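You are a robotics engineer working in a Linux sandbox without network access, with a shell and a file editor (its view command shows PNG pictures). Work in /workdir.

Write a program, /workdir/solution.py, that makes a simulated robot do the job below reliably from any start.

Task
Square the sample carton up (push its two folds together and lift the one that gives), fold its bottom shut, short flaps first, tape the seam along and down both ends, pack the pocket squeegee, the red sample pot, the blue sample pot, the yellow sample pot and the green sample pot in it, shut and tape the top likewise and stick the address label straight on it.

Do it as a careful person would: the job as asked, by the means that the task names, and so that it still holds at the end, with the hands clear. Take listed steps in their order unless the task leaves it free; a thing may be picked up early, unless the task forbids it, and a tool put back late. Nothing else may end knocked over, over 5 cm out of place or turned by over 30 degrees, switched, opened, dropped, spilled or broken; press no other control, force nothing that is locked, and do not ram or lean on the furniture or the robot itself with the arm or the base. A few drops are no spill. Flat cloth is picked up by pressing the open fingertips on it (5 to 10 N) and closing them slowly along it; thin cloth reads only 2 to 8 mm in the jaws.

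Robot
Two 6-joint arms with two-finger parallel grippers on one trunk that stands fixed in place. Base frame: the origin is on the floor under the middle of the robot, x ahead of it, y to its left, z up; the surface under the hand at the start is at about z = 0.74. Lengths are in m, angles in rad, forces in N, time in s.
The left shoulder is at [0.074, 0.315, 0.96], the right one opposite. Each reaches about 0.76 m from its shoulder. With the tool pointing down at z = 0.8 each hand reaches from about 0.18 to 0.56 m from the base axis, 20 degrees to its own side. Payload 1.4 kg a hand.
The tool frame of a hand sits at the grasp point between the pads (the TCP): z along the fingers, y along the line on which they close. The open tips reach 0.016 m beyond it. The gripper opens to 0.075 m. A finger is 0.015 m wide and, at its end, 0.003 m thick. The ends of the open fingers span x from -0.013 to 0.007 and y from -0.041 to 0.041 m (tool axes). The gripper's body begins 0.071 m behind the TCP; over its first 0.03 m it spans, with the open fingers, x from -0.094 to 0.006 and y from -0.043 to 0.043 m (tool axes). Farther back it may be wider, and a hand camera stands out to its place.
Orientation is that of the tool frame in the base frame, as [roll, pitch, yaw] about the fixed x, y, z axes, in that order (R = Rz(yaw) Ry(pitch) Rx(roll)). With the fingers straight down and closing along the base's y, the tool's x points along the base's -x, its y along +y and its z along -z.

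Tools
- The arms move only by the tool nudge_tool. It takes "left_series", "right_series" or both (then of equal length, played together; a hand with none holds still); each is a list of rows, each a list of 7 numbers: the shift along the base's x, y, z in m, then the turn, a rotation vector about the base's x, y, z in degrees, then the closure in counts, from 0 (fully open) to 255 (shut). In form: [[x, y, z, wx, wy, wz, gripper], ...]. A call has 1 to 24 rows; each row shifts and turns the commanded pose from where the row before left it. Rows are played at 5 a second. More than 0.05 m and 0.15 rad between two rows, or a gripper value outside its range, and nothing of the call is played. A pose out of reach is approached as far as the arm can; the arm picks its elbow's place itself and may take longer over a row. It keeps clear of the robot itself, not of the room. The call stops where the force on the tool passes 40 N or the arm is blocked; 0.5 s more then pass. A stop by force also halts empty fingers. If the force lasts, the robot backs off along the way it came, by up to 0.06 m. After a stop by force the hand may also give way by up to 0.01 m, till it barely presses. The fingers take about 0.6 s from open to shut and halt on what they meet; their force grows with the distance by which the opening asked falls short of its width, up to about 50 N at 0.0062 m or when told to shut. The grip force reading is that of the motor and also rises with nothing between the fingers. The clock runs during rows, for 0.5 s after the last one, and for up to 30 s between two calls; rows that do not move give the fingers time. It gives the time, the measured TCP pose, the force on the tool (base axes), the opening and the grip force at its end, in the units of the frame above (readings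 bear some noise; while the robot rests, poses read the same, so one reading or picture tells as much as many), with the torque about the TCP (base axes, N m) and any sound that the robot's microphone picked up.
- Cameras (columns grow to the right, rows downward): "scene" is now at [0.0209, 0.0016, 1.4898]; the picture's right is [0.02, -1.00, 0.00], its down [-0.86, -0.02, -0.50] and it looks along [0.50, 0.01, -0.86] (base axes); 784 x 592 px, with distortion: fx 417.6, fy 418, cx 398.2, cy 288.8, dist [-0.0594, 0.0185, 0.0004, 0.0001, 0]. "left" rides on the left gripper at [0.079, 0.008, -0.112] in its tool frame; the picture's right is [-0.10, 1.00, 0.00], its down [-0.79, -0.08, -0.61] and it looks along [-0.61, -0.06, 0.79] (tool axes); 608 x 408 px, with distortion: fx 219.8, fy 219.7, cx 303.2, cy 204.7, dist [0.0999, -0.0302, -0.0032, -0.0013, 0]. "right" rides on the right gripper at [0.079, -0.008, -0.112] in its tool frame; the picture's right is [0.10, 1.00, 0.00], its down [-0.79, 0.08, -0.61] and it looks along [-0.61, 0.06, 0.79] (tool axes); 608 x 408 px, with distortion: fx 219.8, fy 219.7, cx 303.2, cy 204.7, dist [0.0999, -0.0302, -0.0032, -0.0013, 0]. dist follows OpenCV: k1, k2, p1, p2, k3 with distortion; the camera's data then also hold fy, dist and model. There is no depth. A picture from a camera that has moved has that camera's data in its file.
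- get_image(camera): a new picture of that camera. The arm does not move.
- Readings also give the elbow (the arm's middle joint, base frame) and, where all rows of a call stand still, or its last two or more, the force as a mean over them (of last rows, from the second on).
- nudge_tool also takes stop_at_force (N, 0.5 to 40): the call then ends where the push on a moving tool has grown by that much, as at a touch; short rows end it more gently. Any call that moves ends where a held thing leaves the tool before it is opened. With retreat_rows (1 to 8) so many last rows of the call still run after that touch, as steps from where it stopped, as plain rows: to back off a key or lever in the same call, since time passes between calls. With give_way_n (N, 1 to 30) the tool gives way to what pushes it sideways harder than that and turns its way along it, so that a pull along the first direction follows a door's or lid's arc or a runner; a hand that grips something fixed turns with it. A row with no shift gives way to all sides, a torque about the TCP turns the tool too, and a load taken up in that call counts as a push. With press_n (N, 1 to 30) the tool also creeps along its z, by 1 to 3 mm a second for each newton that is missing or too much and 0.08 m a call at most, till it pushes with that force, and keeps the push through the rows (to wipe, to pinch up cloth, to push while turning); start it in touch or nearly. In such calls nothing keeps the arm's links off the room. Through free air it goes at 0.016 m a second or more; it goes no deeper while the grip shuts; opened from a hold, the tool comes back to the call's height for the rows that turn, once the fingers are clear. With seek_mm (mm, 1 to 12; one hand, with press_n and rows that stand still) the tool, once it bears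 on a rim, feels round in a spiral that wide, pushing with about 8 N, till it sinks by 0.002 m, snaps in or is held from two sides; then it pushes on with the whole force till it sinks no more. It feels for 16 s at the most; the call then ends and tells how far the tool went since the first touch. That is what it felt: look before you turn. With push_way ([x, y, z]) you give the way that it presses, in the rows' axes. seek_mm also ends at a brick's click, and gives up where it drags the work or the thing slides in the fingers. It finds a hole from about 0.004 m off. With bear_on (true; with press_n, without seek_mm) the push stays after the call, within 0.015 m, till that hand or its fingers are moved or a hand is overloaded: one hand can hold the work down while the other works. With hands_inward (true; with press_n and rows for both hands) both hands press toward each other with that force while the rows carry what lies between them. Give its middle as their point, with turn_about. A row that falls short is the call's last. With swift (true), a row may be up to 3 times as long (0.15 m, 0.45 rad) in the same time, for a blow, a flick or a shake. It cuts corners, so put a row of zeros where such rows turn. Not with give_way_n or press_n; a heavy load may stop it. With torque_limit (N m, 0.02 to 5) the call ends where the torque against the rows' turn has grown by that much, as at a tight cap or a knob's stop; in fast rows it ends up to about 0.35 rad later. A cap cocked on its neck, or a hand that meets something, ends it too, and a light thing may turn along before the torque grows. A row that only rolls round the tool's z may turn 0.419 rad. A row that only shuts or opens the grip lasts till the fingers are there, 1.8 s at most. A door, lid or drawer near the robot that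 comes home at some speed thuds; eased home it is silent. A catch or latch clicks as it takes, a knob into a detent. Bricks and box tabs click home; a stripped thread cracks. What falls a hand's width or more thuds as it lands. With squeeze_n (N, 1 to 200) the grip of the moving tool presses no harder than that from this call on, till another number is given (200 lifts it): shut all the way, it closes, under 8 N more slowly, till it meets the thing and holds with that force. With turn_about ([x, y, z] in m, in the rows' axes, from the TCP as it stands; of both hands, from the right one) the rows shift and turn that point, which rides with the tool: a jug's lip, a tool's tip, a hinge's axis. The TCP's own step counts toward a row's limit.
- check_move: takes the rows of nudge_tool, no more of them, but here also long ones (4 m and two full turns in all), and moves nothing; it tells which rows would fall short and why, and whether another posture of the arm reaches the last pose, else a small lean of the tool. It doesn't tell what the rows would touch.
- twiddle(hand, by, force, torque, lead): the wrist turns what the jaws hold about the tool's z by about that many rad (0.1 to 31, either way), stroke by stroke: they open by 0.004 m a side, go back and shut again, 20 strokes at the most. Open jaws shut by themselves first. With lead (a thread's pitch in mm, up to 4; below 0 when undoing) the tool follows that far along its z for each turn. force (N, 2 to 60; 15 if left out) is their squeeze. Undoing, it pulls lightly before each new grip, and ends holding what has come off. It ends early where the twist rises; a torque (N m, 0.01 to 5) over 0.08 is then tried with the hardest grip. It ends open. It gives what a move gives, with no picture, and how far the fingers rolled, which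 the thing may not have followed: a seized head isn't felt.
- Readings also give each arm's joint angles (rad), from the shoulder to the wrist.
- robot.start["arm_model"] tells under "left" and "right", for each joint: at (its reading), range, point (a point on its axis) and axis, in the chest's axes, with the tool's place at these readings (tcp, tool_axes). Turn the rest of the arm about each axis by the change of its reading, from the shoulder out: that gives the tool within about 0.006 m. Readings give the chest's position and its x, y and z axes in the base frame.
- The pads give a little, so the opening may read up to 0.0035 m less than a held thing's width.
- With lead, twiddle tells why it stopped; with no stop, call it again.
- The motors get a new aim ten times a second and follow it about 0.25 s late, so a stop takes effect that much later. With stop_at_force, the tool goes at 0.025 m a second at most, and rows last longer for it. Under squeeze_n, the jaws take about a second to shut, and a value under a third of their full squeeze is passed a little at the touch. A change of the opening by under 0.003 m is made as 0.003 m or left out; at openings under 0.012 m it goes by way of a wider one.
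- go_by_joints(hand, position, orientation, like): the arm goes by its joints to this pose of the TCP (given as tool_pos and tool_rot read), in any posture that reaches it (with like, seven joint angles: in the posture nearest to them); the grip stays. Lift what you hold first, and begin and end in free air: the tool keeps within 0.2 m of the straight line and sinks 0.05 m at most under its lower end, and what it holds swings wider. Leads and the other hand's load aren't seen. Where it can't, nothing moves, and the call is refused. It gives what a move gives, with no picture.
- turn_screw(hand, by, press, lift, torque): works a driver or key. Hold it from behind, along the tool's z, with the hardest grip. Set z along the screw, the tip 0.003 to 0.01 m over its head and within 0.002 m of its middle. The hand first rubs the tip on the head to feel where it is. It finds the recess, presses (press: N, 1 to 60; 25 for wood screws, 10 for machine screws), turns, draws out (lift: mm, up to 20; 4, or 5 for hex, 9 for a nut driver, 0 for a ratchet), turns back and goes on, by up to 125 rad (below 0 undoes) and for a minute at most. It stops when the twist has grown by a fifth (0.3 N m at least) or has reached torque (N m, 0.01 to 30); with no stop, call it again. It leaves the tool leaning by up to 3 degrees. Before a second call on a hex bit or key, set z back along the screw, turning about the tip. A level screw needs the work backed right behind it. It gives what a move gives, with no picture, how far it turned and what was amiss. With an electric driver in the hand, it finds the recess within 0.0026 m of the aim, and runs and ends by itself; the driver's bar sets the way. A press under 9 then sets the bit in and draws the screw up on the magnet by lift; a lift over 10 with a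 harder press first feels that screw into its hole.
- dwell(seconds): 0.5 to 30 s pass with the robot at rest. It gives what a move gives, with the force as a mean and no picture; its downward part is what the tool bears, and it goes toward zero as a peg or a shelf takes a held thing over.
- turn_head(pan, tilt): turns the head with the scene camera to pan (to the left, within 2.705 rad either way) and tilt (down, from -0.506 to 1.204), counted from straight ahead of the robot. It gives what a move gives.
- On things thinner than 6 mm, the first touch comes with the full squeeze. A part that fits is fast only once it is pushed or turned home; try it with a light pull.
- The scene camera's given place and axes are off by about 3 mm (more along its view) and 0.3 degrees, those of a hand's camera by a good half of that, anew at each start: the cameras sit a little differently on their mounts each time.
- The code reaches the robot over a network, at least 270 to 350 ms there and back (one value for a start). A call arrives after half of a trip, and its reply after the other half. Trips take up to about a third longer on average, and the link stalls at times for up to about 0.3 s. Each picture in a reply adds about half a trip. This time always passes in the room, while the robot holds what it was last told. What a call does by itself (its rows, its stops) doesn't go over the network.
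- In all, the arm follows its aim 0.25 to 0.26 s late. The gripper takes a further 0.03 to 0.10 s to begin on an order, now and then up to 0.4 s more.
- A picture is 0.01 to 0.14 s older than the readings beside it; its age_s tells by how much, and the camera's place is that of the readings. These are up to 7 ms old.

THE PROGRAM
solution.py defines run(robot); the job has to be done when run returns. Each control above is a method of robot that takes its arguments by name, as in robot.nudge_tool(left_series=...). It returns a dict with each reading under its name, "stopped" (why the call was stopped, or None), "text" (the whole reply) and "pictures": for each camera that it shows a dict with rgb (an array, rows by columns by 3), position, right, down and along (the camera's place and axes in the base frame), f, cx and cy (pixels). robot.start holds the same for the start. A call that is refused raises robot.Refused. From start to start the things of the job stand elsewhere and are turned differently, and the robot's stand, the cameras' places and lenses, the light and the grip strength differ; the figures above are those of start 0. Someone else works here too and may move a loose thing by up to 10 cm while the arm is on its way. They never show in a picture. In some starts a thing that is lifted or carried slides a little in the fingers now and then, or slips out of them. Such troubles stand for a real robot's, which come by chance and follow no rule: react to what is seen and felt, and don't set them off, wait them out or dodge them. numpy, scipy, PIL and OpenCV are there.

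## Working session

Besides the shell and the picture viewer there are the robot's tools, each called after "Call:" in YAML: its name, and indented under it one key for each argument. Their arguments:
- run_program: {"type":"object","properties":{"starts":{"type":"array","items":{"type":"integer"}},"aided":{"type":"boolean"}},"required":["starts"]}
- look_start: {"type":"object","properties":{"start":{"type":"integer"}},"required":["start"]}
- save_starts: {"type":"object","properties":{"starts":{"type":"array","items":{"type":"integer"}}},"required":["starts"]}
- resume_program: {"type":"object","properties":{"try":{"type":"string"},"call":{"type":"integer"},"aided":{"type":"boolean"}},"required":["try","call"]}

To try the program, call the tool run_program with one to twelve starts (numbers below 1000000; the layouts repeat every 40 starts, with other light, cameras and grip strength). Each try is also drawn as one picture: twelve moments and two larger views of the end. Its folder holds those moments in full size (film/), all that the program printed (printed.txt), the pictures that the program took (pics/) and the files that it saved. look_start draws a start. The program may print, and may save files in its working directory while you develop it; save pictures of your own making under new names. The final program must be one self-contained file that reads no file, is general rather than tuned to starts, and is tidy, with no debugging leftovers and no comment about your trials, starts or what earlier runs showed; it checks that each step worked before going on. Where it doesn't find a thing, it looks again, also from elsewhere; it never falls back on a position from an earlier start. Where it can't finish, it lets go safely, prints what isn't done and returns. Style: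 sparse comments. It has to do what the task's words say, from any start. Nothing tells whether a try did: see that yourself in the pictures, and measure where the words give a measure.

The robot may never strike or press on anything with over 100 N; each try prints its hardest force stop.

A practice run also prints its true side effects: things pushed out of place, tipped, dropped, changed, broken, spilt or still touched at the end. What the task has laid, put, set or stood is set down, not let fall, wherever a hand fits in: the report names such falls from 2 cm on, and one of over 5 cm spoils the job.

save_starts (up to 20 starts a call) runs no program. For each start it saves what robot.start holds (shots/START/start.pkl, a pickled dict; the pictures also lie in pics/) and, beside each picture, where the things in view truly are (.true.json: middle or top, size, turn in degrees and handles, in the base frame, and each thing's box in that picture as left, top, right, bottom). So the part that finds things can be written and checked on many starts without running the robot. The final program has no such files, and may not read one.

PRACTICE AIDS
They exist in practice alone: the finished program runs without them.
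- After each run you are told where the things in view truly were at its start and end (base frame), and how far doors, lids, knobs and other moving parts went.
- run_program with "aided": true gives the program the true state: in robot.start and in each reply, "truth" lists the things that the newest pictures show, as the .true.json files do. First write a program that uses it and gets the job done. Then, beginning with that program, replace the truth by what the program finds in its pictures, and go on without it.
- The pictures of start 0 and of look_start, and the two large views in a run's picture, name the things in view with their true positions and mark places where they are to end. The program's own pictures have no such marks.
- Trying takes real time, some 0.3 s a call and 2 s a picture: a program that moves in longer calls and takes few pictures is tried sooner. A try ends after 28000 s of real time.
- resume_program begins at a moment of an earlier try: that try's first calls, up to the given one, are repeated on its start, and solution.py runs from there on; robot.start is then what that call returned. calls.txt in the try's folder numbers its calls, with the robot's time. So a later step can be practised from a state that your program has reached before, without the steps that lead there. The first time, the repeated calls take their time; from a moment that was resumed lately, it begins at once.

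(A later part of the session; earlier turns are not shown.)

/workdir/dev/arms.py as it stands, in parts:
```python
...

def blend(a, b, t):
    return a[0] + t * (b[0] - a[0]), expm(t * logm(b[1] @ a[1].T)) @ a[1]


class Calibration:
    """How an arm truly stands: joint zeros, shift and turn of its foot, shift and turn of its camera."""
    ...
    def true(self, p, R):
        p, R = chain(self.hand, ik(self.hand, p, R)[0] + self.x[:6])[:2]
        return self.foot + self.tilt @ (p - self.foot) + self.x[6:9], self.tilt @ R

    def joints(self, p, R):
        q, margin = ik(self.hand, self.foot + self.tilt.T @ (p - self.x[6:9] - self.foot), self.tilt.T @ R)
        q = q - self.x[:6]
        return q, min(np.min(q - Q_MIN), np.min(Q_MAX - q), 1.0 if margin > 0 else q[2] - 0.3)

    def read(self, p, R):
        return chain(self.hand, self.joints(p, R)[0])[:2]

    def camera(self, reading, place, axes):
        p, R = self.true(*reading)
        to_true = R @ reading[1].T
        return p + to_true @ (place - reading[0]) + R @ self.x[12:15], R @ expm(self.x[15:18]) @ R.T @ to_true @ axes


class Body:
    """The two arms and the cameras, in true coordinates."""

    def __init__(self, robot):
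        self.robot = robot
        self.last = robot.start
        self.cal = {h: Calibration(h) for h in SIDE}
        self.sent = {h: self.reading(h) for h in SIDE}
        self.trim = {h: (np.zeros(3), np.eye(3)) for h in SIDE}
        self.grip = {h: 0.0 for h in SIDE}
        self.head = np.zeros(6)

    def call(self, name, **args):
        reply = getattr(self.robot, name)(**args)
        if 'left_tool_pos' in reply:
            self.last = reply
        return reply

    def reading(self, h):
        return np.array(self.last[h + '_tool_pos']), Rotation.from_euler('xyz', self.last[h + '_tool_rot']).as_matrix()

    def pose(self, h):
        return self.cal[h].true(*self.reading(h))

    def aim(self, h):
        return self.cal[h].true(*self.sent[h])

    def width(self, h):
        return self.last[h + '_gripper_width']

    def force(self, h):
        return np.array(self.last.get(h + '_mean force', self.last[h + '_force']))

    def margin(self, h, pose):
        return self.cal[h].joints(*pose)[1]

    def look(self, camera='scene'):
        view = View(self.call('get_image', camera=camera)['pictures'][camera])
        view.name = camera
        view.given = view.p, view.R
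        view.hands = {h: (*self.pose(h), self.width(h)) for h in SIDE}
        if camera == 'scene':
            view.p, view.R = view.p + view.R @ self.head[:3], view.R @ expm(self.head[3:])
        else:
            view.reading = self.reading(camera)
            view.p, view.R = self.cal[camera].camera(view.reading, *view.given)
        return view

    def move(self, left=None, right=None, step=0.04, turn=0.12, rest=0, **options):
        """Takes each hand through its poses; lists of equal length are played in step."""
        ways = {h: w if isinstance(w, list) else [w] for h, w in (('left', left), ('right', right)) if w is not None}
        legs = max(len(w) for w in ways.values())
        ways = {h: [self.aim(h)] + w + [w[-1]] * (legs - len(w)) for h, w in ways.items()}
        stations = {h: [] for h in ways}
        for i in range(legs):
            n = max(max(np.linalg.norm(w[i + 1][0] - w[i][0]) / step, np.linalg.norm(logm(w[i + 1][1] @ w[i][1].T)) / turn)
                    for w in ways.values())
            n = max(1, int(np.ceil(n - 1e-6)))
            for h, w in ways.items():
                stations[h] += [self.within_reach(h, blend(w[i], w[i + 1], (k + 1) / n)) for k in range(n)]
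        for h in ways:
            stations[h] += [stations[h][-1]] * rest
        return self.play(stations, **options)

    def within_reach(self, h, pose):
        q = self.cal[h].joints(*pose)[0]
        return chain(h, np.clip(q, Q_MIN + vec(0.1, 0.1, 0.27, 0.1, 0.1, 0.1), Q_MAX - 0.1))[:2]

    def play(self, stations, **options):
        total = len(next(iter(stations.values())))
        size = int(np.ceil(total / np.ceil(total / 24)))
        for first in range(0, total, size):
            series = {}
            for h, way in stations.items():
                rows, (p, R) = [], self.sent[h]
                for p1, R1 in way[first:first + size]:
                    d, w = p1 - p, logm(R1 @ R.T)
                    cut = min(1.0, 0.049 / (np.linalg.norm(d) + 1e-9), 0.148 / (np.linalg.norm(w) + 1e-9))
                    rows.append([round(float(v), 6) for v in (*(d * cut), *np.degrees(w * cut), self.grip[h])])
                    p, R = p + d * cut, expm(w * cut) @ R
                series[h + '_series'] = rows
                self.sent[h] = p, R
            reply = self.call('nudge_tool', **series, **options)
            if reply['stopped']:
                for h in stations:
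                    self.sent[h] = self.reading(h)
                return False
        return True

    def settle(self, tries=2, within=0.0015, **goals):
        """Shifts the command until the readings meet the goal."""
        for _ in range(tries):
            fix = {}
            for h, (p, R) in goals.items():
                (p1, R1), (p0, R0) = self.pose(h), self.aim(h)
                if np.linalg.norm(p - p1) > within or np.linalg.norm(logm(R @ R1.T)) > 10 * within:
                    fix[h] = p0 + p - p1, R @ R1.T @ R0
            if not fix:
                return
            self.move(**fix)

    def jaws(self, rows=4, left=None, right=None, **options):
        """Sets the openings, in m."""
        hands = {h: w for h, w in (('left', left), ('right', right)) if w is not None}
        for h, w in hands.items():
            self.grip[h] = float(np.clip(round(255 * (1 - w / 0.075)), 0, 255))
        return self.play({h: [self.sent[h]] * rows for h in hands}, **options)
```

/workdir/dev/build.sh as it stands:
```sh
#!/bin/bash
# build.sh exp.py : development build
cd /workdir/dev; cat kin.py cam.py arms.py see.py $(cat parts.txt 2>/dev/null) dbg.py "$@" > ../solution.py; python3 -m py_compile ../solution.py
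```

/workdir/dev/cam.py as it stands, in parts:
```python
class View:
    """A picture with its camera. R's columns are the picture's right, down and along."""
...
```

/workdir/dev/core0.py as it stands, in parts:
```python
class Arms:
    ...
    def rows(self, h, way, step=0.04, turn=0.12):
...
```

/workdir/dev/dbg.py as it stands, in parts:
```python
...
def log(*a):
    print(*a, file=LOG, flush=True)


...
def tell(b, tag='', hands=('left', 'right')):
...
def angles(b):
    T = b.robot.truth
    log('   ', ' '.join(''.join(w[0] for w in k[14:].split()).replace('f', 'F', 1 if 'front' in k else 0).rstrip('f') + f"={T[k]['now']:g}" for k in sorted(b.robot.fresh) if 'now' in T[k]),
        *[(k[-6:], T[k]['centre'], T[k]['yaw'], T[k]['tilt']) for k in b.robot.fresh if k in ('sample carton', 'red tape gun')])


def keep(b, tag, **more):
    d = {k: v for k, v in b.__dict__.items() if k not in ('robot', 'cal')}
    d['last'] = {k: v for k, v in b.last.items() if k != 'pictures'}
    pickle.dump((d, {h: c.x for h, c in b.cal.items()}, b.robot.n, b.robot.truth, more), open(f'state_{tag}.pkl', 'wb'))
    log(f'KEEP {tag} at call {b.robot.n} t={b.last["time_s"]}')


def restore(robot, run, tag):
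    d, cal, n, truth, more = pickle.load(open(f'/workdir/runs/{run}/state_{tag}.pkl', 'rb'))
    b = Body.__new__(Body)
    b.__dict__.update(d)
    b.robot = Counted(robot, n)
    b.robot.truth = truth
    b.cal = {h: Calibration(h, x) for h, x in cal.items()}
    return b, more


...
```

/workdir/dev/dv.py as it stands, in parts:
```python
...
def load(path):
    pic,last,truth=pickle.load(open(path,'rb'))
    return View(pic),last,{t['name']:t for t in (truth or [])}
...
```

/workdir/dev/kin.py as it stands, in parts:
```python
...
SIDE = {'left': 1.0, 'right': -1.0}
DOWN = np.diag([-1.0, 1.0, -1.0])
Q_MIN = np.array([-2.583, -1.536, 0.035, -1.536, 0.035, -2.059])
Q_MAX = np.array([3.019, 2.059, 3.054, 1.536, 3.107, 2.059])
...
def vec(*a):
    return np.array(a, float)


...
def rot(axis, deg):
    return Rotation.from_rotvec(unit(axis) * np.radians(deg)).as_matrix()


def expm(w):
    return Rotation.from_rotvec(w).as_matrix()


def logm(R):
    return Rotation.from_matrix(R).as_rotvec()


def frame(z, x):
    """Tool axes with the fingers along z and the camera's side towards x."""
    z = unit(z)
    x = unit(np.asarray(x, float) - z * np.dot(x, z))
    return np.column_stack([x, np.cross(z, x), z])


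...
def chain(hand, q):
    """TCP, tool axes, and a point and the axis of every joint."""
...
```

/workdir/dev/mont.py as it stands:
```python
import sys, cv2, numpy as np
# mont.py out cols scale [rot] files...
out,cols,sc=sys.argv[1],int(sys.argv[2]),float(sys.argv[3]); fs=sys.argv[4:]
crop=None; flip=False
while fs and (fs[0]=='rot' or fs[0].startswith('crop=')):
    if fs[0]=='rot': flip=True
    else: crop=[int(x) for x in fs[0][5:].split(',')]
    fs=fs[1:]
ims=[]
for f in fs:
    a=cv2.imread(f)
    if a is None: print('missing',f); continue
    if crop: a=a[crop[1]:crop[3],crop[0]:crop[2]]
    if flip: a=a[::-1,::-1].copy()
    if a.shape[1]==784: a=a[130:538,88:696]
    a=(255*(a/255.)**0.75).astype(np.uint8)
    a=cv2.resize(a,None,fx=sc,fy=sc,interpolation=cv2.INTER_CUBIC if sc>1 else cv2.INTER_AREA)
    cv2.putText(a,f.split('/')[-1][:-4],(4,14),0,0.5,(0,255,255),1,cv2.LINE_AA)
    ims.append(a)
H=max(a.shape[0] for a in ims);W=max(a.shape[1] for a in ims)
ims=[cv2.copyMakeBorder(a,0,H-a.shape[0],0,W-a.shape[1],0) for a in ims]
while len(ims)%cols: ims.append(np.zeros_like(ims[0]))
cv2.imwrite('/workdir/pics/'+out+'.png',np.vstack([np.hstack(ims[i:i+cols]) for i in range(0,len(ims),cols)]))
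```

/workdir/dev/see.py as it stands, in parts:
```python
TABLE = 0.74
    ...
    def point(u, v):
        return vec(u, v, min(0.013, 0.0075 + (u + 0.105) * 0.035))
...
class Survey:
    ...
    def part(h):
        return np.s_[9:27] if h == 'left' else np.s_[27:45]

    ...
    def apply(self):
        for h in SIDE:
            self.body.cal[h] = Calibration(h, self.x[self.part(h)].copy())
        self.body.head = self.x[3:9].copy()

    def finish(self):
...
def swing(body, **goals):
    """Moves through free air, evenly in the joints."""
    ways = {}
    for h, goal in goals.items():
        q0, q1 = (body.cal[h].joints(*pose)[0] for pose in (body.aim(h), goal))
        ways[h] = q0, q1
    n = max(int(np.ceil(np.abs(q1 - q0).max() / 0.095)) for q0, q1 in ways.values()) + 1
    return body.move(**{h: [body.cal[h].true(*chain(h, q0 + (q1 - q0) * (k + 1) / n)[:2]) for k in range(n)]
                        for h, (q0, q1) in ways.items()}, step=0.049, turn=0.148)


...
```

```bash
cd /workdir/runs; grep -h -i -E "reach|other arm|short" */log.txt */printed.txt */calls.txt 2>/dev/null | cut -c1-600 | head -8; head -c 900 019_start16/calls.txt; grep -c . 019_start16/calls.txt
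```

```text
  #46 nudge_tool None ['left hand out of reach, approached as far as the arm can: row 19 (row 19: the arm would meet the other arm; short by 0.008 m and 0.035 rad)']
1 4.3 s nudge_tool
2 5.7 s turn_head
3 6.1 s get_image
4 11.8 s nudge_tool
5 12.2 s get_image
6 15.5 s nudge_tool
7 15.9 s get_image
8 19.3 s nudge_tool
9 19.6 s get_image
10 23.5 s nudge_tool
11 23.8 s get_image
12 28.4 s nudge_tool
13 32.4 s nudge_tool
14 32.8 s get_image
15 37.0 s nudge_tool
16 37.3 s get_image
17 42.8 s nudge_tool
18 47.1 s nudge_tool
19 47.4 s get_image
20 50.4 s nudge_tool
21 50.7 s get_image
22 54.3 s nudge_tool
23 54.6 s get_image
24 58.5 s nudge_tool
25 61.9 s nudge_tool
26 62.3 s get_image
27 65.7 s nudge_tool
28 66.1 s get_image
29 70.5 s nudge_tool
30 70.8 s get_image
31 76.5 s nudge_tool
32 80.3 s nudge_tool
33 81.6 s nudge_tool
34 83.0 s nudge_tool
35 85.3 s nudge_tool
36 87.2 s nudge_tool
37 88.4 s nudge_tool
38 89.5 s nudge_tool
39 90.9 s nudge_tool
40 92.4 s nudge_tool
41 96.4 s nudge_tool
42 96.8 s get_image
43 98.8 s nudge_tool
44 102.4 s nudge_tool
45122
```

```bash
cd /workdir/dev; python3 - <<'EOF'
s=open('arms.py').read()
i=s.index('class Body:')
head=s[:i].replace("""def blend(a, b, t):
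    return a[0] + t * (b[0] - a[0]), expm(t * logm(b[1] @ a[1].T)) @ a[1]
""","""def pressing(pose, force=(0, 0, 0), point=None):
    \"\"\"A pose together with the force that the hand is to exert there at a point.\"\"\"
    p, R = pose[:2]
    force = np.asarray(force, float)
    return p, R, np.r_[force, np.cross((p if point is None else point) - p, force)]


def blend(a, b, t):
    return a[0] + t * (b[0] - a[0]), expm(t * logm(b[1] @ a[1].T)) @ a[1], a[2] + t * (b[2] - a[2])


def shifted(pose, d):
    return (pose[0] + d, *pose[1:])
""")
body='''class Body:
    """The two arms and the cameras, in true coordinates. Forces are made by bending the soft joints."""
    STIFFNESS = vec(80, 80, 70, 10, 11, 10)

    def __init__(self, robot):
        self.robot = robot
        self.last = robot.start
        self.cal = {h: Calibration(h) for h in SIDE}
        self.grip = {h: 0.0 for h in SIDE}
        self.load = {h: (0.0, np.zeros(3)) for h in SIDE}
        self.head = np.zeros(6)
        self.sent, self.goal, self.trim = {}, {}, {}
        for h in SIDE:
            self.rebase(h)

    def rebase(self, h):
        self.sent[h], self.goal[h], self.trim[h] = self.reading(h), pressing(self.pose(h)), np.zeros(6)

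    def call(self, name, **args):
        reply = getattr(self.robot, name)(**args)
        if 'left_tool_pos' in reply:
            self.last = reply
        return reply

    def reading(self, h):
        return np.array(self.last[h + '_tool_pos']), Rotation.from_euler('xyz', self.last[h + '_tool_rot']).as_matrix()

    def pose(self, h):
        return self.cal[h].true(*self.reading(h))

    def aim(self, h):
        return self.goal[h][:2]

    def width(self, h):
        return self.last[h + '_gripper_width']

    def force(self, h):
        return np.array(self.last.get(h + '_mean force', self.last[h + '_force']))

    def margin(self, h, pose):
        return self.cal[h].joints(*pose[:2])[1]

    def look(self, camera='scene'):
        view = View(self.call('get_image', camera=camera)['pictures'][camera])
        view.name = camera
        view.given = view.p, view.R
        view.hands = {h: (*self.pose(h), self.width(h)) for h in SIDE}
        if camera == 'scene':
            view.p, view.R = view.p + view.R @ self.head[:3], view.R @ expm(self.head[3:])
        else:
            view.reading = self.reading(camera)
            view.p, view.R = self.cal[camera].camera(view.reading, *view.given)
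        return view

    def command(self, h, pose):
        """The pose to ask for, so that the arm gets to this one under its load and its push."""
        q = self.cal[h].joints(*pose[:2])[0]
        p, R, points, axes = chain(h, q)
        weight, centre = self.load[h]
        force, moment = pose[2][:3] + weight * Z, pose[2][3:] + np.cross(R @ centre, weight * Z)
        q = q + (axes * (np.cross(p - points, force) + moment)).sum(1) / self.STIFFNESS + self.trim[h]
        return chain(h, np.clip(q, Q_MIN + vec(0.06, 0.06, 0.27, 0.06, 0.06, 0.06), Q_MAX - 0.06))[:2]

    def move(self, left=None, right=None, step=0.04, turn=0.12, rest=0, **options):
        """Takes each hand through its poses; lists of equal length are played in step."""
        ways = {h: w if isinstance(w, list) else [w] for h, w in (('left', left), ('right', right)) if w is not None}
        legs = max(len(w) for w in ways.values())
        ways = {h: [self.goal[h]] + [s if len(s) > 2 else pressing(s) for s in w + [w[-1]] * (legs - len(w))]
                for h, w in ways.items()}
        stations = {h: [] for h in ways}
        for i in range(legs):
            n = 1
            for h, w in ways.items():
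                (p0, R0), (p1, R1) = (stations[h] or [self.sent[h]])[-1], self.command(h, w[i + 1])
                n = max(n, int(np.ceil(max(np.linalg.norm(p1 - p0) / step, np.linalg.norm(logm(R1 @ R0.T)) / turn) - 0.01)))
            for h, w in ways.items():
                stations[h] += [self.command(h, blend(w[i], w[i + 1], (k + 1) / n)) for k in range(n)]
        for h, w in ways.items():
            stations[h] += [stations[h][-1]] * rest
            self.goal[h] = w[-1]
        return self.play(stations, **options)

    def play(self, stations, **options):
        total = len(next(iter(stations.values())))
        size = int(np.ceil(total / np.ceil(total / 24)))
        for first in range(0, total, size):
            series = {}
            for h, way in stations.items():
                rows, (p, R) = [], self.sent[h]
                for p1, R1 in way[first:first + size]:
                    d, w = p1 - p, logm(R1 @ R.T)
                    cut = min(1.0, 0.049 / (np.linalg.norm(d) + 1e-9), 0.148 / (np.linalg.norm(w) + 1e-9))
                    rows.append([round(float(v), 6) for v in (*(d * cut), *np.degrees(w * cut), self.grip[h])])
                    p, R = p + d * cut, expm(w * cut) @ R
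                series[h + '_series'] = rows
                self.sent[h] = p, R
            reply = self.call('nudge_tool', **series, **options)
            short = [h for h in stations if reply['stopped'] or f'{h} hand out of reach' in reply['text']]
            for h in short:
                self.rebase(h)
            if short:
                return False
        return True

    def settle(self, *hands, tries=2, within=0.0015):
        """Trims the command until the readings meet the goal; for hands that touch nothing."""
        for _ in range(tries):
            off = {}
            for h in hands:
                (p, R), (p1, R1) = self.aim(h), self.pose(h)
                if np.linalg.norm(p - p1) > within or np.linalg.norm(logm(R @ R1.T)) > 10 * within:
                    error = self.cal[h].joints(p, R)[0] - self.cal[h].joints(p1, R1)[0]
                    self.trim[h] = self.trim[h] + np.clip(error, -0.5 / self.STIFFNESS - 0.01, 0.5 / self.STIFFNESS + 0.01)
                    off[h] = self.goal[h]
            if not off:
                return
            self.move(**off)

    def jaws(self, rows=4, left=None, right=None, **options):
        """Sets the openings, in m."""
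        hands = {h: w for h, w in (('left', left), ('right', right)) if w is not None}
        for h, w in hands.items():
            self.grip[h] = float(np.clip(round(255 * (1 - w / 0.075)), 0, 255))
        return self.play({h: [self.sent[h]] * rows for h in hands}, **options)
'''
open('arms.py','w').write(head+body)
s=open('see.py').read()
s=s.replace("""        q0, q1 = (body.cal[h].joints(*pose)[0] for pose in (body.aim(h), goal))
""","""        q0, q1 = (body.cal[h].joints(*pose[:2])[0] for pose in (body.aim(h), goal))
        body.trim[h] = np.zeros(6)
""").replace("""            self.body.cal[h] = Calibration(h, self.x[self.part(h)].copy())
""","""            self.body.cal[h] = Calibration(h, self.x[self.part(h)].copy())
            self.body.goal[h] = pressing(self.body.cal[h].true(*self.body.sent[h]))
""")
open('see.py','w').write(s)
s=open('dbg.py').read()
s=s.replace("""    return b, more
""","""    if not hasattr(b, 'goal'):
        b.goal = {h: pressing(b.cal[h].true(*b.sent[h])) for h in SIDE}
        b.trim = {h: np.zeros(6) for h in SIDE}
        b.load = {h: (0.0, np.zeros(3)) for h in SIDE}
    return b, more
""")
open('dbg.py','w').write(s)
EOF
cat > e13.py <<'EOF'


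def run(robot):
    b, m = restore(robot, '019_start16', 'sq')
    o, C = vec(0.334, -0.146, TABLE), rot(Z, -91)
    U, V = C[:, 0], C[:, 1]
    at = lambda u, v, w: o + C @ vec(u, v, w)
    g = b.robot.truth['red tape gun']
    G = rot(Z, g['yaw']); go = vec(*g['centre']) - 0.003 * X
    p, R = go + G @ vec(-0.065, -0.017, -0.004), G @ DOWN
    RL = frame(-Z + 0.55 * U, -V)
    stop = at(-0.113, 0, 0.09) - RL @ vec(0, 0, 0.016), RL
    b.jaws(right=0.06, rows=1)
    swing(b, right=(p + 0.13 * Z, R), left=shifted(stop, 0.1 * Z - 0.02 * U))
    b.move(right=(p + 0.04 * Z, R), left=stop); b.settle('right', 'left')
    b.move(right=(p, R), step=0.02); b.settle('right')
    b.jaws(right=0)
    GP = vec(-0.204, 0.032, -0.004)
    b.load['right'] = 3.7, DOWN.T @ vec(0.08, 0.017, 0.004)
    b.move(right=(p + 0.1 * Z, R), step=0.03)
    tell(b, 'lifted')
    def gun(c, phi, force=0.0):
        G = C @ rot(Z, 180 - phi)
        return pressing((c + G @ GP, G @ DOWN), -force * U, c)
    def roller():
        p, R = b.pose('right'); G = R @ DOWN.T
        return ((C.T @ (p - G @ GP - o)) * 1000).round(), round(180 - np.degrees(np.arctan2(*(C.T @ G)[[1, 0], 0])) % 360, 1)
    log([round(b.margin('right', gun(at(0.12, 0, 0.077), phi)), 2) for phi in (30, 10, -20)])
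    swing(b, right=gun(at(0.16, -0.02, 0.16), 30))
    b.move(right=gun(at(0.15, -0.02, 0.077), 30)); b.settle('right')
    tell(b, 'ready'); log(roller()); b.look(); keep(b, 'ready')
    for phi in (30, 5, -20):
        b.move(right=[gun(at(0.14, -0.02, 0.077), phi), gun(at(0.115, -0.02, 0.077), phi), gun(at(0.115, -0.02, 0.077), phi, 5)], step=0.01, rest=3)
        tell(b, f'press {phi}'); log(roller())
        b.move(right=gun(at(0.115, 0.025, 0.077), phi, 5), step=0.008, rest=2)
        tell(b, f'drag {phi}'); log(roller())
        b.move(right=gun(at(0.15, 0.025, 0.077), phi), step=0.01, rest=2)
        tell(b, f'off {phi}'); log(roller()); b.look(); angles(b)
EOF
./build.sh e13.py
```

```text
(no output)
```

Call:
resume_program:
  try: "019_start16"
  call: 110
  aided: true

```text
start 16: the program ran to its end; ended at 294 s after 27 calls; force stops 0; side effects: parcel left is still touched; parcel gun is still touched; picture: runs/020_start16/film.png
truly, at the start (base frame, m): sample carton middle [0.407, -0.03, 0.742], turned -85.0 degrees; pocket squeegee middle [0.456, 0.258, 0.755], turned 105.0 degrees; sample carton inside top [0.363, -0.034, 0.818], turned -85.0 degrees; red sample pot middle [0.387, 0.2, 0.765], turned 90.0 degrees; blue sample pot middle [0.37, 0.285, 0.765], turned 99.0 degrees; yellow sample pot middle [0.304, 0.183, 0.765], turned 108.0 degrees; green sample pot middle [0.287, 0.268, 0.765], turned 117.0 degrees; address label middle [0.483, -0.394, 0.815], turned -91.0 degrees; sample carton front bottom flap middle [0.319, -0.038, 0.742], turned to 0.0 degrees (shut 90.0, open 0.0); sample carton left bottom flap middle [0.32, -0.007, 0.748], turned to 0.0 degrees (shut 90.0, open 0.0); sample carton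 back bottom flap middle [0.331, -0.187, 0.751], turned to 0.0 degrees (shut 90.0, open 0.0); goods tray middle [0.379, 0.243, 0.746], turned 102.0 degrees; sample carton left wall middle [0.405, 0.0, 0.748], turned to 2.0 degrees (shut 90.0, open 0.0); sample carton back wall middle [0.419, -0.18, 0.751], turned to 178.0 degrees (shut 90.0, open 0.0); sample carton left top flap middle [0.49, 0.006, 0.748], turned to 0.0 degrees (shut 90.0, open 0.0); sample carton front top flap middle [0.496, -0.023, 0.742], turned to 0.0 degrees (shut 90.0, open 0.0)
truly, at the end (base frame, m): sample carton middle [0.352, -0.13, 0.742], turned -80.0 degrees; pocket squeegee middle [0.456, 0.258, 0.755], turned 105.0 degrees; red sample pot middle [0.387, 0.2, 0.765], turned 90.0 degrees; blue sample pot middle [0.37, 0.285, 0.765], turned 99.0 degrees; yellow sample pot middle [0.304, 0.183, 0.765], turned 108.0 degrees; green sample pot middle [0.287, 0.268, 0.765], turned 117.0 degrees; address label middle [0.483, -0.394, 0.815], turned -91.0 degrees; sample carton left wall middle [0.335, -0.029, 0.819], turned to 86.7 degrees (shut 90.0, open 0.0); sample carton left top flap middle [0.418, -0.015, 0.819], turned to 1.3 degrees (shut 90.0, open 0.0); red tape gun middle [0.374, -0.433, 0.82], turned 89.0 degrees; sample carton left bottom flap middle [0.251, -0.043, 0.819], turned to 0.0 degrees (shut 90.0, open 0.0); sample carton back wall middle [0.354, -0.138, 0.895], turned to 93.3 degrees (shut 90.0, open 0.0); sample carton back top flap middle [0.441, -0.123, 0.895], turned to 0.0 degrees (shut 90.0, open 0.0); label feeder middle [0.509, -0.394, 0.777], turned -91.0 degrees; sample carton back bottom flap middle [0.266, -0.153, 0.895], turned to 0.0 degrees (shut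 90.0, open 0.0); sample carton front bottom flap middle [0.265, -0.145, 0.742], turned to 0.4 degrees (shut 90.0, open 0.0)
truly, parts that move: sample carton front bottom flap turns from 90 (shut) to 0 (open) degrees: 0 at the start, 0 to 0.4 on the way, 0.4 at the end; sample carton left bottom flap turns from 90 (shut) to 0 (open) degrees: 0 at the start, 0 to 0 on the way, 0 at the end; sample carton back bottom flap turns from 90 (shut) to 0 (open) degrees: 0 at the start, 0 to 0 on the way, 0 at the end; sample carton left wall turns from 90 (shut) to 0 (open) degrees: 2 at the start, 2 to 135 on the way, 86.7 at the end; sample carton back wall turns from 90 (shut) to 0 (open) degrees: 178 at the start, 45 to 178 on the way, 93.3 at the end; sample carton left top flap turns from 90 (shut) to 0 (open) degrees: 0 at the start, 0 to 1.3 on the way, 1.3 at the end; sample carton front top flap turns from 90 (shut) to 0 (open) degrees: 0 at the start, 0 to 0 on the way, 0 at the end; sample carton back top flap turns from 90 (shut) to 0 (open) degrees: 0 at the start, 0 to 0 on the way, 0 at the end
```

```bash
cd /workdir; cat runs/020_start16/log.txt | cut -c1-230; python3 dev/mont.py a 2 2 crop=380,180,740,420 $(ls runs/020_start16/v/*.jpg | tail -6)
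```

```text
#120 t=260.6 lifted | l [335. -24. 841.] lag [-1.  1. -3.] [0.5 0.2 0.1] F [-1.  1. -0.] w 0.0 | r [ 342. -583.  850.] lag [  1.  -3. -15.] [ 0.3  0.3 -0.3] F [ 2. -2. -6.] w 21.7
[np.float64(0.44), np.float64(0.19), np.float64(-0.24)]
#124 t=267.4 ready | l [335. -24. 841.] lag [-1.  1. -3.] [0.5 0.2 0.1] F [ 0. -0. -2.] w 0.0 | r [ 178. -453.  811.] lag [-1.  1. -2.] [ 0.2  0.3 -0.1] F [ 0.  0. -4.] w 21.7
(array([149., -21.,  75.]), np.float64(30.1))
KEEP ready at call 125 t=267.4
  #126 nudge_tool ["right hand out of reach, approached as far as the arm can: row 2 (row 2: the arm would meet the robot's body; short by 0.004 m and 0.0 rad)"]
#126 t=269.2 press 30 | l [335. -24. 841.] lag [-1.  1. -3.] [0.5 0.2 0.1] F [-0. -0. -0.] w 0.0 | r [ 179. -449.  811.] lag [0. 0. 0.] [0. 0. 0.] F [-0. -1. -4.] w 21.7
(array([145., -20.,  75.]), np.float64(30.2))
#127 t=272.3 drag 30 | l [332. -18. 839.] lag [-4.  8. -5.] [2.2 1.1 0.5] F [ 0.  2. -0.] w 0.0 | r [ 227. -411.  814.] lag [3. 8. 1.] [ 2.1 -0.7  1. ] F [-3. -4. -4.] w 21.7
(array([105.,  25.,  85.]), np.float64(29.0))
#128 t=274.8 off 30 | l [334. -21. 841.] lag [-2.  5. -3.] [1.5 0.8 0.4] F [-1.  1. -1.] w 0.0 | r [ 225. -452.  814.] lag [1. 3. 1.] [ 0.5 -0.7  0. ] F [-0.  1. -4.] w 21.7
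(array([147.,  26.,  81.]), np.float64(30.0))
    bb=0 bt=0 bw=90.5 Fb=0.4 lb=0 lt=1.3 lw=89.5 ('carton', [0.342, -0.135, 0.742], -86.0, 0) ('pe gun', [0.254, -0.386, 0.82], 59.0, 1)
#130 t=279.0 press 5 | l [334. -19. 840.] lag [-2.  6. -4.] [1.8 0.7 0.5] F [0. 2. 0.] w 0.0 | r [ 260. -455.  813.] lag [ 1.  6. -0.] [1.8 0.  0.7] F [ 0. -4. -4.] w 21.7
(array([109., -22.,  83.]), np.float64(4.3))
#131 t=281.4 drag 5 | l [334. -19. 840.] lag [-2.  6. -4.] [1.9 0.8 0.5] F [-0.  1.  0.] w 0.0 | r [ 303. -453.  813.] lag [-1.  8. -0.] [2.  0.1 1. ] F [-1. -3. -3.] w 21.7
(array([107.,  21.,  84.]), np.float64(4.0))
#132 t=283.9 off 5 | l [334. -19. 840.] lag [-2.  6. -4.] [1.9 0.7 0.5] F [-0.  1. -1.] w 0.0 | r [ 308. -494.  814.] lag [5. 2. 1.] [ 0.6 -0.6  0.2] F [-2.  2. -4.] w 21.7
(array([148.,  29.,  81.]), np.float64(4.8))
    bb=0 bt=0 bw=92.2 Fb=0.4 lb=0 lt=1.3 lw=87.8 ('carton', [0.34, -0.131, 0.742], -87.0, 0) ('pe gun', [0.309, -0.426, 0.82], 84.0, 1)
#134 t=287.7 press -20 | l [334. -19. 840.] lag [-2.  6. -4.] [1.8 0.7 0.5] F [ 0.  2. -0.] w 0.0 | r [ 334. -458.  812.] lag [-14.   6.  -1.] [  2.4   0.7 -17.5] F [ 1. -3. -4.] w 21.7
(array([107.,  29.,  84.]), np.float64(-2.5))
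#135 t=290.4 drag -20 | l [334. -19. 840.] lag [-2.  7. -4.] [1.9 0.8 0.5] F [-0.  1. -0.] w 0.0 | r [ 381. -453.  811.] lag [-12.  11.  -2.] [  3.1   0.4 -14.5] F [-3. -1. -4.] w 21.7
(array([101.,  65.,  86.]), np.float64(-5.5))
#136 t=292.8 off -20 | l [335. -19. 840.] lag [-2.  6. -4.] [1.9 0.8 0.5] F [-0.  0. -0.] w 0.0 | r [ 379. -500.  816.] lag [-13.   0.   3.] [  0.6  -0.5 -19.8] F [-3.  2. -4.] w 21.7
(array([149.,  83.,  82.]), np.float64(-0.2))
    bb=0 bt=0 bw=93.3 lb=0 lt=1.3 lw=86.7 ('carton', [0.352, -0.13, 0.742], -80.0, 0) ('pe gun', [0.374, -0.433, 0.82], 89.0, 1)
```

View /workdir/pics/a.png

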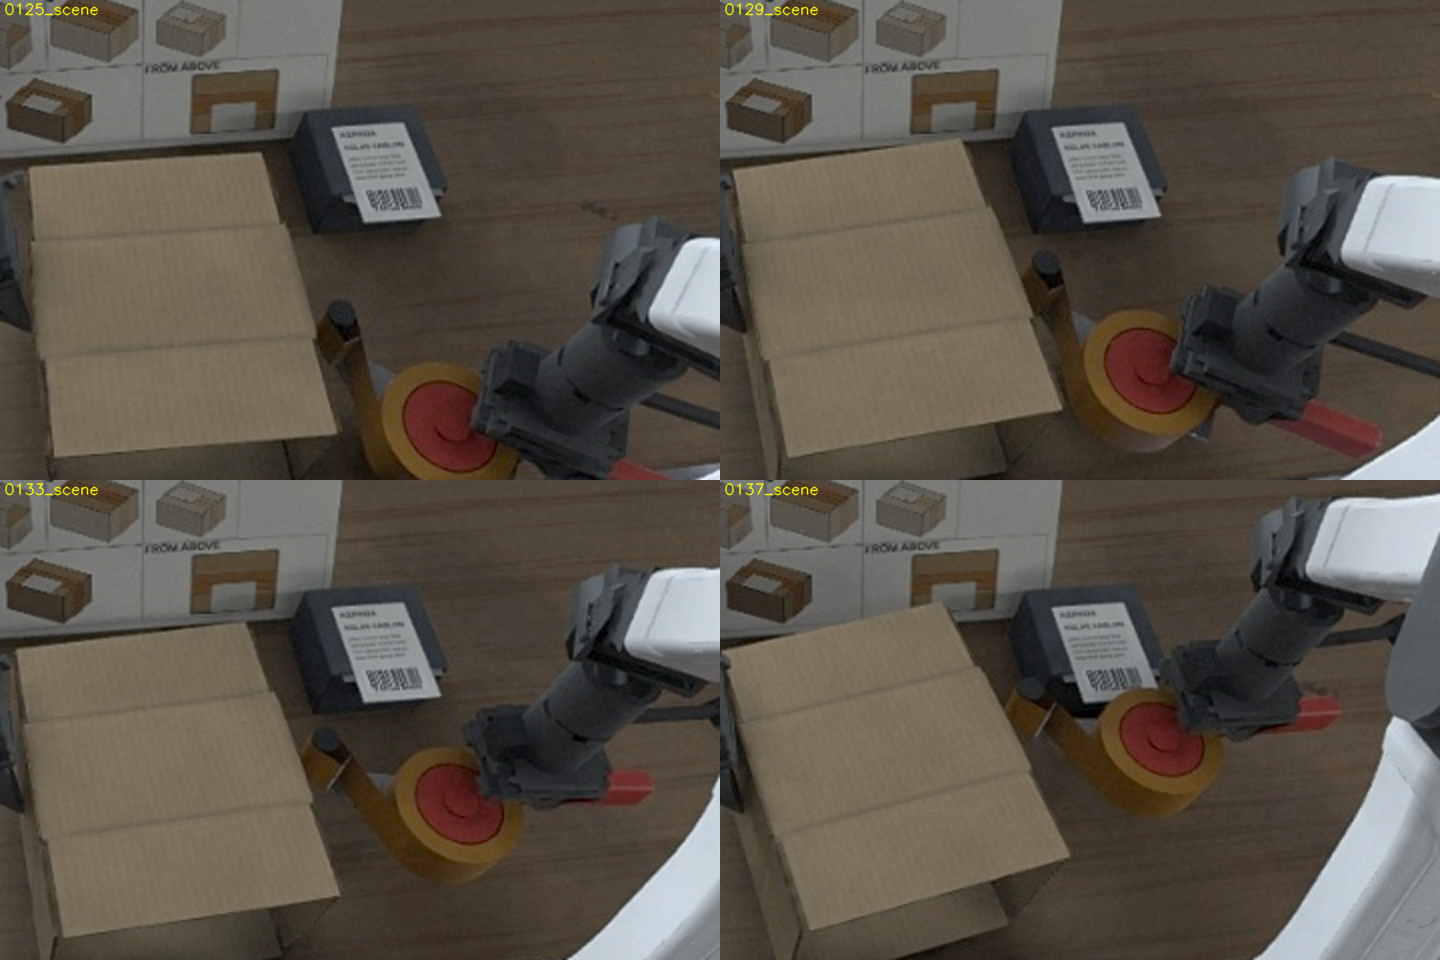

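```bash
cd /workdir/dev
cat > e6.py <<'EOF'


def gun_R(lean, az=0.0):
    return rot(Z, az) @ rot(Y, -lean) @ np.column_stack([-Z, X, -Y])


def run(robot):
    b, m = restore(robot, '008_start16', 'above')
    GR = rot(Y, -30) @ DOWN
    GP = vec(-0.191, 0.032, -0.004)
    b.load['right'] = 3.7, GR.T @ vec(0.067, 0.017, 0.004)
    hand = lambda c, G, f=0.0: pressing((c + G @ GP, G @ GR), -f * Z, c)
    def roller():
        p, R = b.pose('right'); G = R @ GR.T
        return ((p - G @ GP) * 1000).round(), round(np.degrees(np.arctan2(G[0, 0], -G[2, 0])), 1), round(np.degrees(np.arcsin(G[2, 2])), 1)
    def go(x, z, lean, az, f, tag, look=False, rest=2):
        b.move(right=hand(vec(x, -0.14, z), gun_R(lean, az), f), step=0.012, rest=rest)
        tell(b, tag, ['right']); log(roller())
        if look: b.look('left')
    log([[round(b.margin('right', hand(vec(0.42, -0.14, 0.765), gun_R(l, az))), 2) for l in (-30, -15, 0, 20, 45)] for az in (-30, -15, 0, 15, 30, 45)])
    for lean, f in ((20, 18), (45, 10), (0, 10)):
        go(0.45, 0.79, lean, 0, 0, 'above')
        go(0.45, 0.764, lean, 0, f, 'press', rest=10)
        go(0.39, 0.764, lean, 0, f, 'drag', True)
        go(0.43, 0.764, lean, 0, f, 'back')
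        go(0.40, 0.80, lean, 0, 0, 'lift', True)
    b.look(); angles(b)
EOF
./build.sh e6.py
```

```text
(no output)
```

Call:
resume_program:
  try: "008_start16"
  call: 47
  aided: true

```text
start 16: the program ran to its end; ended at 156 s after 22 calls; force stops 0; side effects: parcel left is still touched; parcel gun is still touched; picture: runs/021_start16/film.png
truly, at the start (base frame, m): sample carton middle [0.407, -0.03, 0.742], turned -85.0 degrees; pocket squeegee middle [0.456, 0.258, 0.755], turned 105.0 degrees; sample carton inside top [0.363, -0.034, 0.818], turned -85.0 degrees; red sample pot middle [0.387, 0.2, 0.765], turned 90.0 degrees; blue sample pot middle [0.37, 0.285, 0.765], turned 99.0 degrees; yellow sample pot middle [0.304, 0.183, 0.765], turned 108.0 degrees; green sample pot middle [0.287, 0.268, 0.765], turned 117.0 degrees; address label middle [0.483, -0.394, 0.815], turned -91.0 degrees; sample carton front bottom flap middle [0.319, -0.038, 0.742], turned to 0.0 degrees (shut 90.0, open 0.0); sample carton left bottom flap middle [0.32, -0.007, 0.748], turned to 0.0 degrees (shut 90.0, open 0.0); sample carton back bottom flap middle [0.331, -0.187, 0.751], turned to 0.0 degrees (shut 90.0, open 0.0); goods tray middle [0.379, 0.243, 0.746], turned 102.0 degrees; sample carton left wall middle [0.405, 0.0, 0.748], turned to 2.0 degrees (shut 90.0, open 0.0); sample carton back wall middle [0.419, -0.18, 0.751], turned to 178.0 degrees (shut 90.0, open 0.0); sample carton left top flap middle [0.49, 0.006, 0.748], turned to 0.0 degrees (shut 90.0, open 0.0); sample carton front top flap middle [0.496, -0.023, 0.742], turned to 0.0 degrees (shut 90.0, open 0.0)
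truly, at the end (base frame, m): sample carton middle [0.408, -0.031, 0.742], turned -85.0 degrees; pocket squeegee middle [0.456, 0.258, 0.755], turned 105.0 degrees; sample carton inside top [0.363, -0.035, 0.818], turned -85.0 degrees; red sample pot middle [0.387, 0.2, 0.765], turned 90.0 degrees; blue sample pot middle [0.37, 0.285, 0.765], turned 99.0 degrees; yellow sample pot middle [0.304, 0.183, 0.765], turned 108.0 degrees; green sample pot middle [0.287, 0.268, 0.765], turned 117.0 degrees; address label middle [0.483, -0.394, 0.815], turned -91.0 degrees; sample carton left wall middle [0.405, -0.001, 0.748], turned to 2.0 degrees (shut 90.0, open 0.0); red tape gun middle [0.462, -0.144, 0.938], turned -99.0 degrees; sample carton left top flap middle [0.49, 0.006, 0.748], turned to 0.0 degrees (shut 90.0, open 0.0); sample carton left bottom flap middle [0.321, -0.008, 0.748], turned to 0.0 degrees (shut 90.0, open 0.0); sample carton front top flap middle [0.496, -0.024, 0.742], turned to 0.0 degrees (shut 90.0, open 0.0); sample carton front bottom flap middle [0.319, -0.038, 0.742], turned to 0.0 degrees (shut 90.0, open 0.0); goods tray middle [0.379, 0.243, 0.746], turned 102.0 degrees; sample carton back wall middle [0.42, -0.181, 0.751], turned to 178.0 degrees (shut 90.0, open 0.0)
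truly, parts that move: sample carton front bottom flap turns from 90 (shut) to 0 (open) degrees: 0 at the start, 0 to 0 on the way, 0 at the end; sample carton left bottom flap turns from 90 (shut) to 0 (open) degrees: 0 at the start, 0 to 0 on the way, 0 at the end; sample carton back bottom flap turns from 90 (shut) to 0 (open) degrees: 0 at the start, 0 to 0 on the way, 0 at the end; sample carton left wall turns from 90 (shut) to 0 (open) degrees: 2 at the start, 2 to 2 on the way, 2 at the end; sample carton back wall turns from 90 (shut) to 0 (open) degrees: 178 at the start, 178 to 178 on the way, 178 at the end; sample carton left top flap turns from 90 (shut) to 0 (open) degrees: 0 at the start, 0 to 0 on the way, 0 at the end; sample carton front top flap turns from 90 (shut) to 0 (open) degrees: 0 at the start, 0 to 0 on the way, 0 at the end; sample carton back top flap turns from 90 (shut) to 0 (open) degrees: 0 at the start, 0 to 0 on the way, 0 at the end
```

```bash
cd /workdir; cat runs/021_start16/log.txt | sed 's/np.float64//g' | cut -c1-230; python3 dev/mont.py a 3 2.2 crop=200,80,440,240 $(ls runs/021_start16/v/*left.jpg)
```

```text
[[(-0.37), (-0.4), (-0.4), (-0.34), (-0.19)], [(0.1), (0.04), (0.0), (-0.01), (0.05)], [(-0.41), (0.21), (0.48), (0.48), (0.29)], [(-0.61), (-0.5), (0.09), (0.48), (0.34)], [(-0.74), (-0.67), (-0.46), (0.02), (0.26)], [(-0.82), (-
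#48 t=109.4 above | r [ 415. -136.  979.] lag [ 1. -0. -2.] [-0.3  0.4 -0.4] F [ 0.  0. -4.] w 21.9
(array([ 449., -142.,  788.]), (19.5), (0.3))
#49 t=114.3 press | r [ 411. -140.  950.] lag [-4. -4. -4.] [-1.4  3.8 -1.5] F [-1. -1. 16.] w 21.9
(array([ 433., -149.,  758.]), (16.1), (1.5))
#50 t=116.5 drag | r [ 358. -138.  948.] lag [ 4. -2. -7.] [-1.2 -0.6 -0.4] F [ 2.  0. 11.] w 21.9
(array([ 396., -146.,  758.]), (20.6), (1.2))
#52 t=119.1 back | r [ 385. -137.  951.] lag [-10.  -1.  -4.] [ 0.3  5.1 -0.6] F [-3. -0. 16.] w 21.9
(array([ 403., -140.,  758.]), (14.9), (-0.3))
#53 t=122.5 lift | r [ 366. -136.  986.] lag [ 1. -0. -4.] [-0.9  0.7 -0.4] F [ 2. -1. -5.] w 21.9
(array([ 399., -143.,  795.]), (19.3), (0.9))
#55 t=125.3 above | r [ 340. -137.  945.] lag [ 2. -1. -3.] [-0.5  0.5 -0.7] F [-1. -1. -2.] w 21.9
(array([ 451., -143.,  787.]), (44.5), (0.5))
#56 t=129.6 press | r [ 336. -135.  920.] lag [-1.  1. -2.] [-0.1  1.5 -0.4] F [-0. -0.  7.] w 21.9
(array([ 445., -140.,  759.]), (43.5), (0.1))
#57 t=131.8 drag | r [ 278. -136.  918.] lag [ 0.  0. -3.] [-0.3  0.9 -0.4] F [2. 0. 3.] w 21.9
(array([ 388., -142.,  759.]), (44.1), (0.3))
#59 t=134.4 back | r [ 310. -136.  920.] lag [-7. -0. -2.] [0.8 1.8 0.6] F [-2.  1.  7.] w 21.9
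(array([ 418., -137.,  759.]), (43.2), (-0.8))
#60 t=137.3 lift | r [ 290. -137.  955.] lag [ 3. -1. -3.] [-0.3  0.9 -0.5] F [ 1.  1. -6.] w 21.9
(array([ 400., -143.,  795.]), (44.1), (0.3))
#62 t=142.5 above | r [ 481. -138.  981.] lag [-1. -2.  0.] [-0.5 -0.1 -0.1] F [-5.  1. -5.] w 21.9
(array([ 449., -143.,  790.]), (0.1), (0.5))
#63 t=146.7 press | r [ 481. -138.  952.] lag [-1. -2. -3.] [-1.7  0.1 -0.1] F [-2.  0.  7.] w 21.9
(array([ 448., -147.,  761.]), (-0.1), (1.7))
#64 t=149.0 drag | r [ 426. -137.  952.] lag [ 4. -1. -3.] [-0.4 -1.3  0.4] F [ 4. -0.  5.] w 21.9
(array([ 398., -143.,  760.]), (1.3), (0.4))
#66 t=151.6 back | r [ 454. -136.  948.] lag [-8. -0. -7.] [-0.4  3.6 -0.3] F [-4.  0.  5.] w 21.9
(array([ 410., -142.,  760.]), (-3.6), (0.5))
#67 t=154.4 lift | r [ 434. -137.  986.] lag [ 2. -1. -5.] [-1.2  0.2 -0. ] F [ 4. -1. -5.] w 21.9
(array([ 402., -145.,  795.]), (-0.2), (1.2))
    bw=178 Fb=0 Ft=0 lb=0 lt=0 lw=2 ('carton', [0.408, -0.031, 0.742], -85.0, 0) ('pe gun', [0.462, -0.144, 0.938], -99.0, 87)
```

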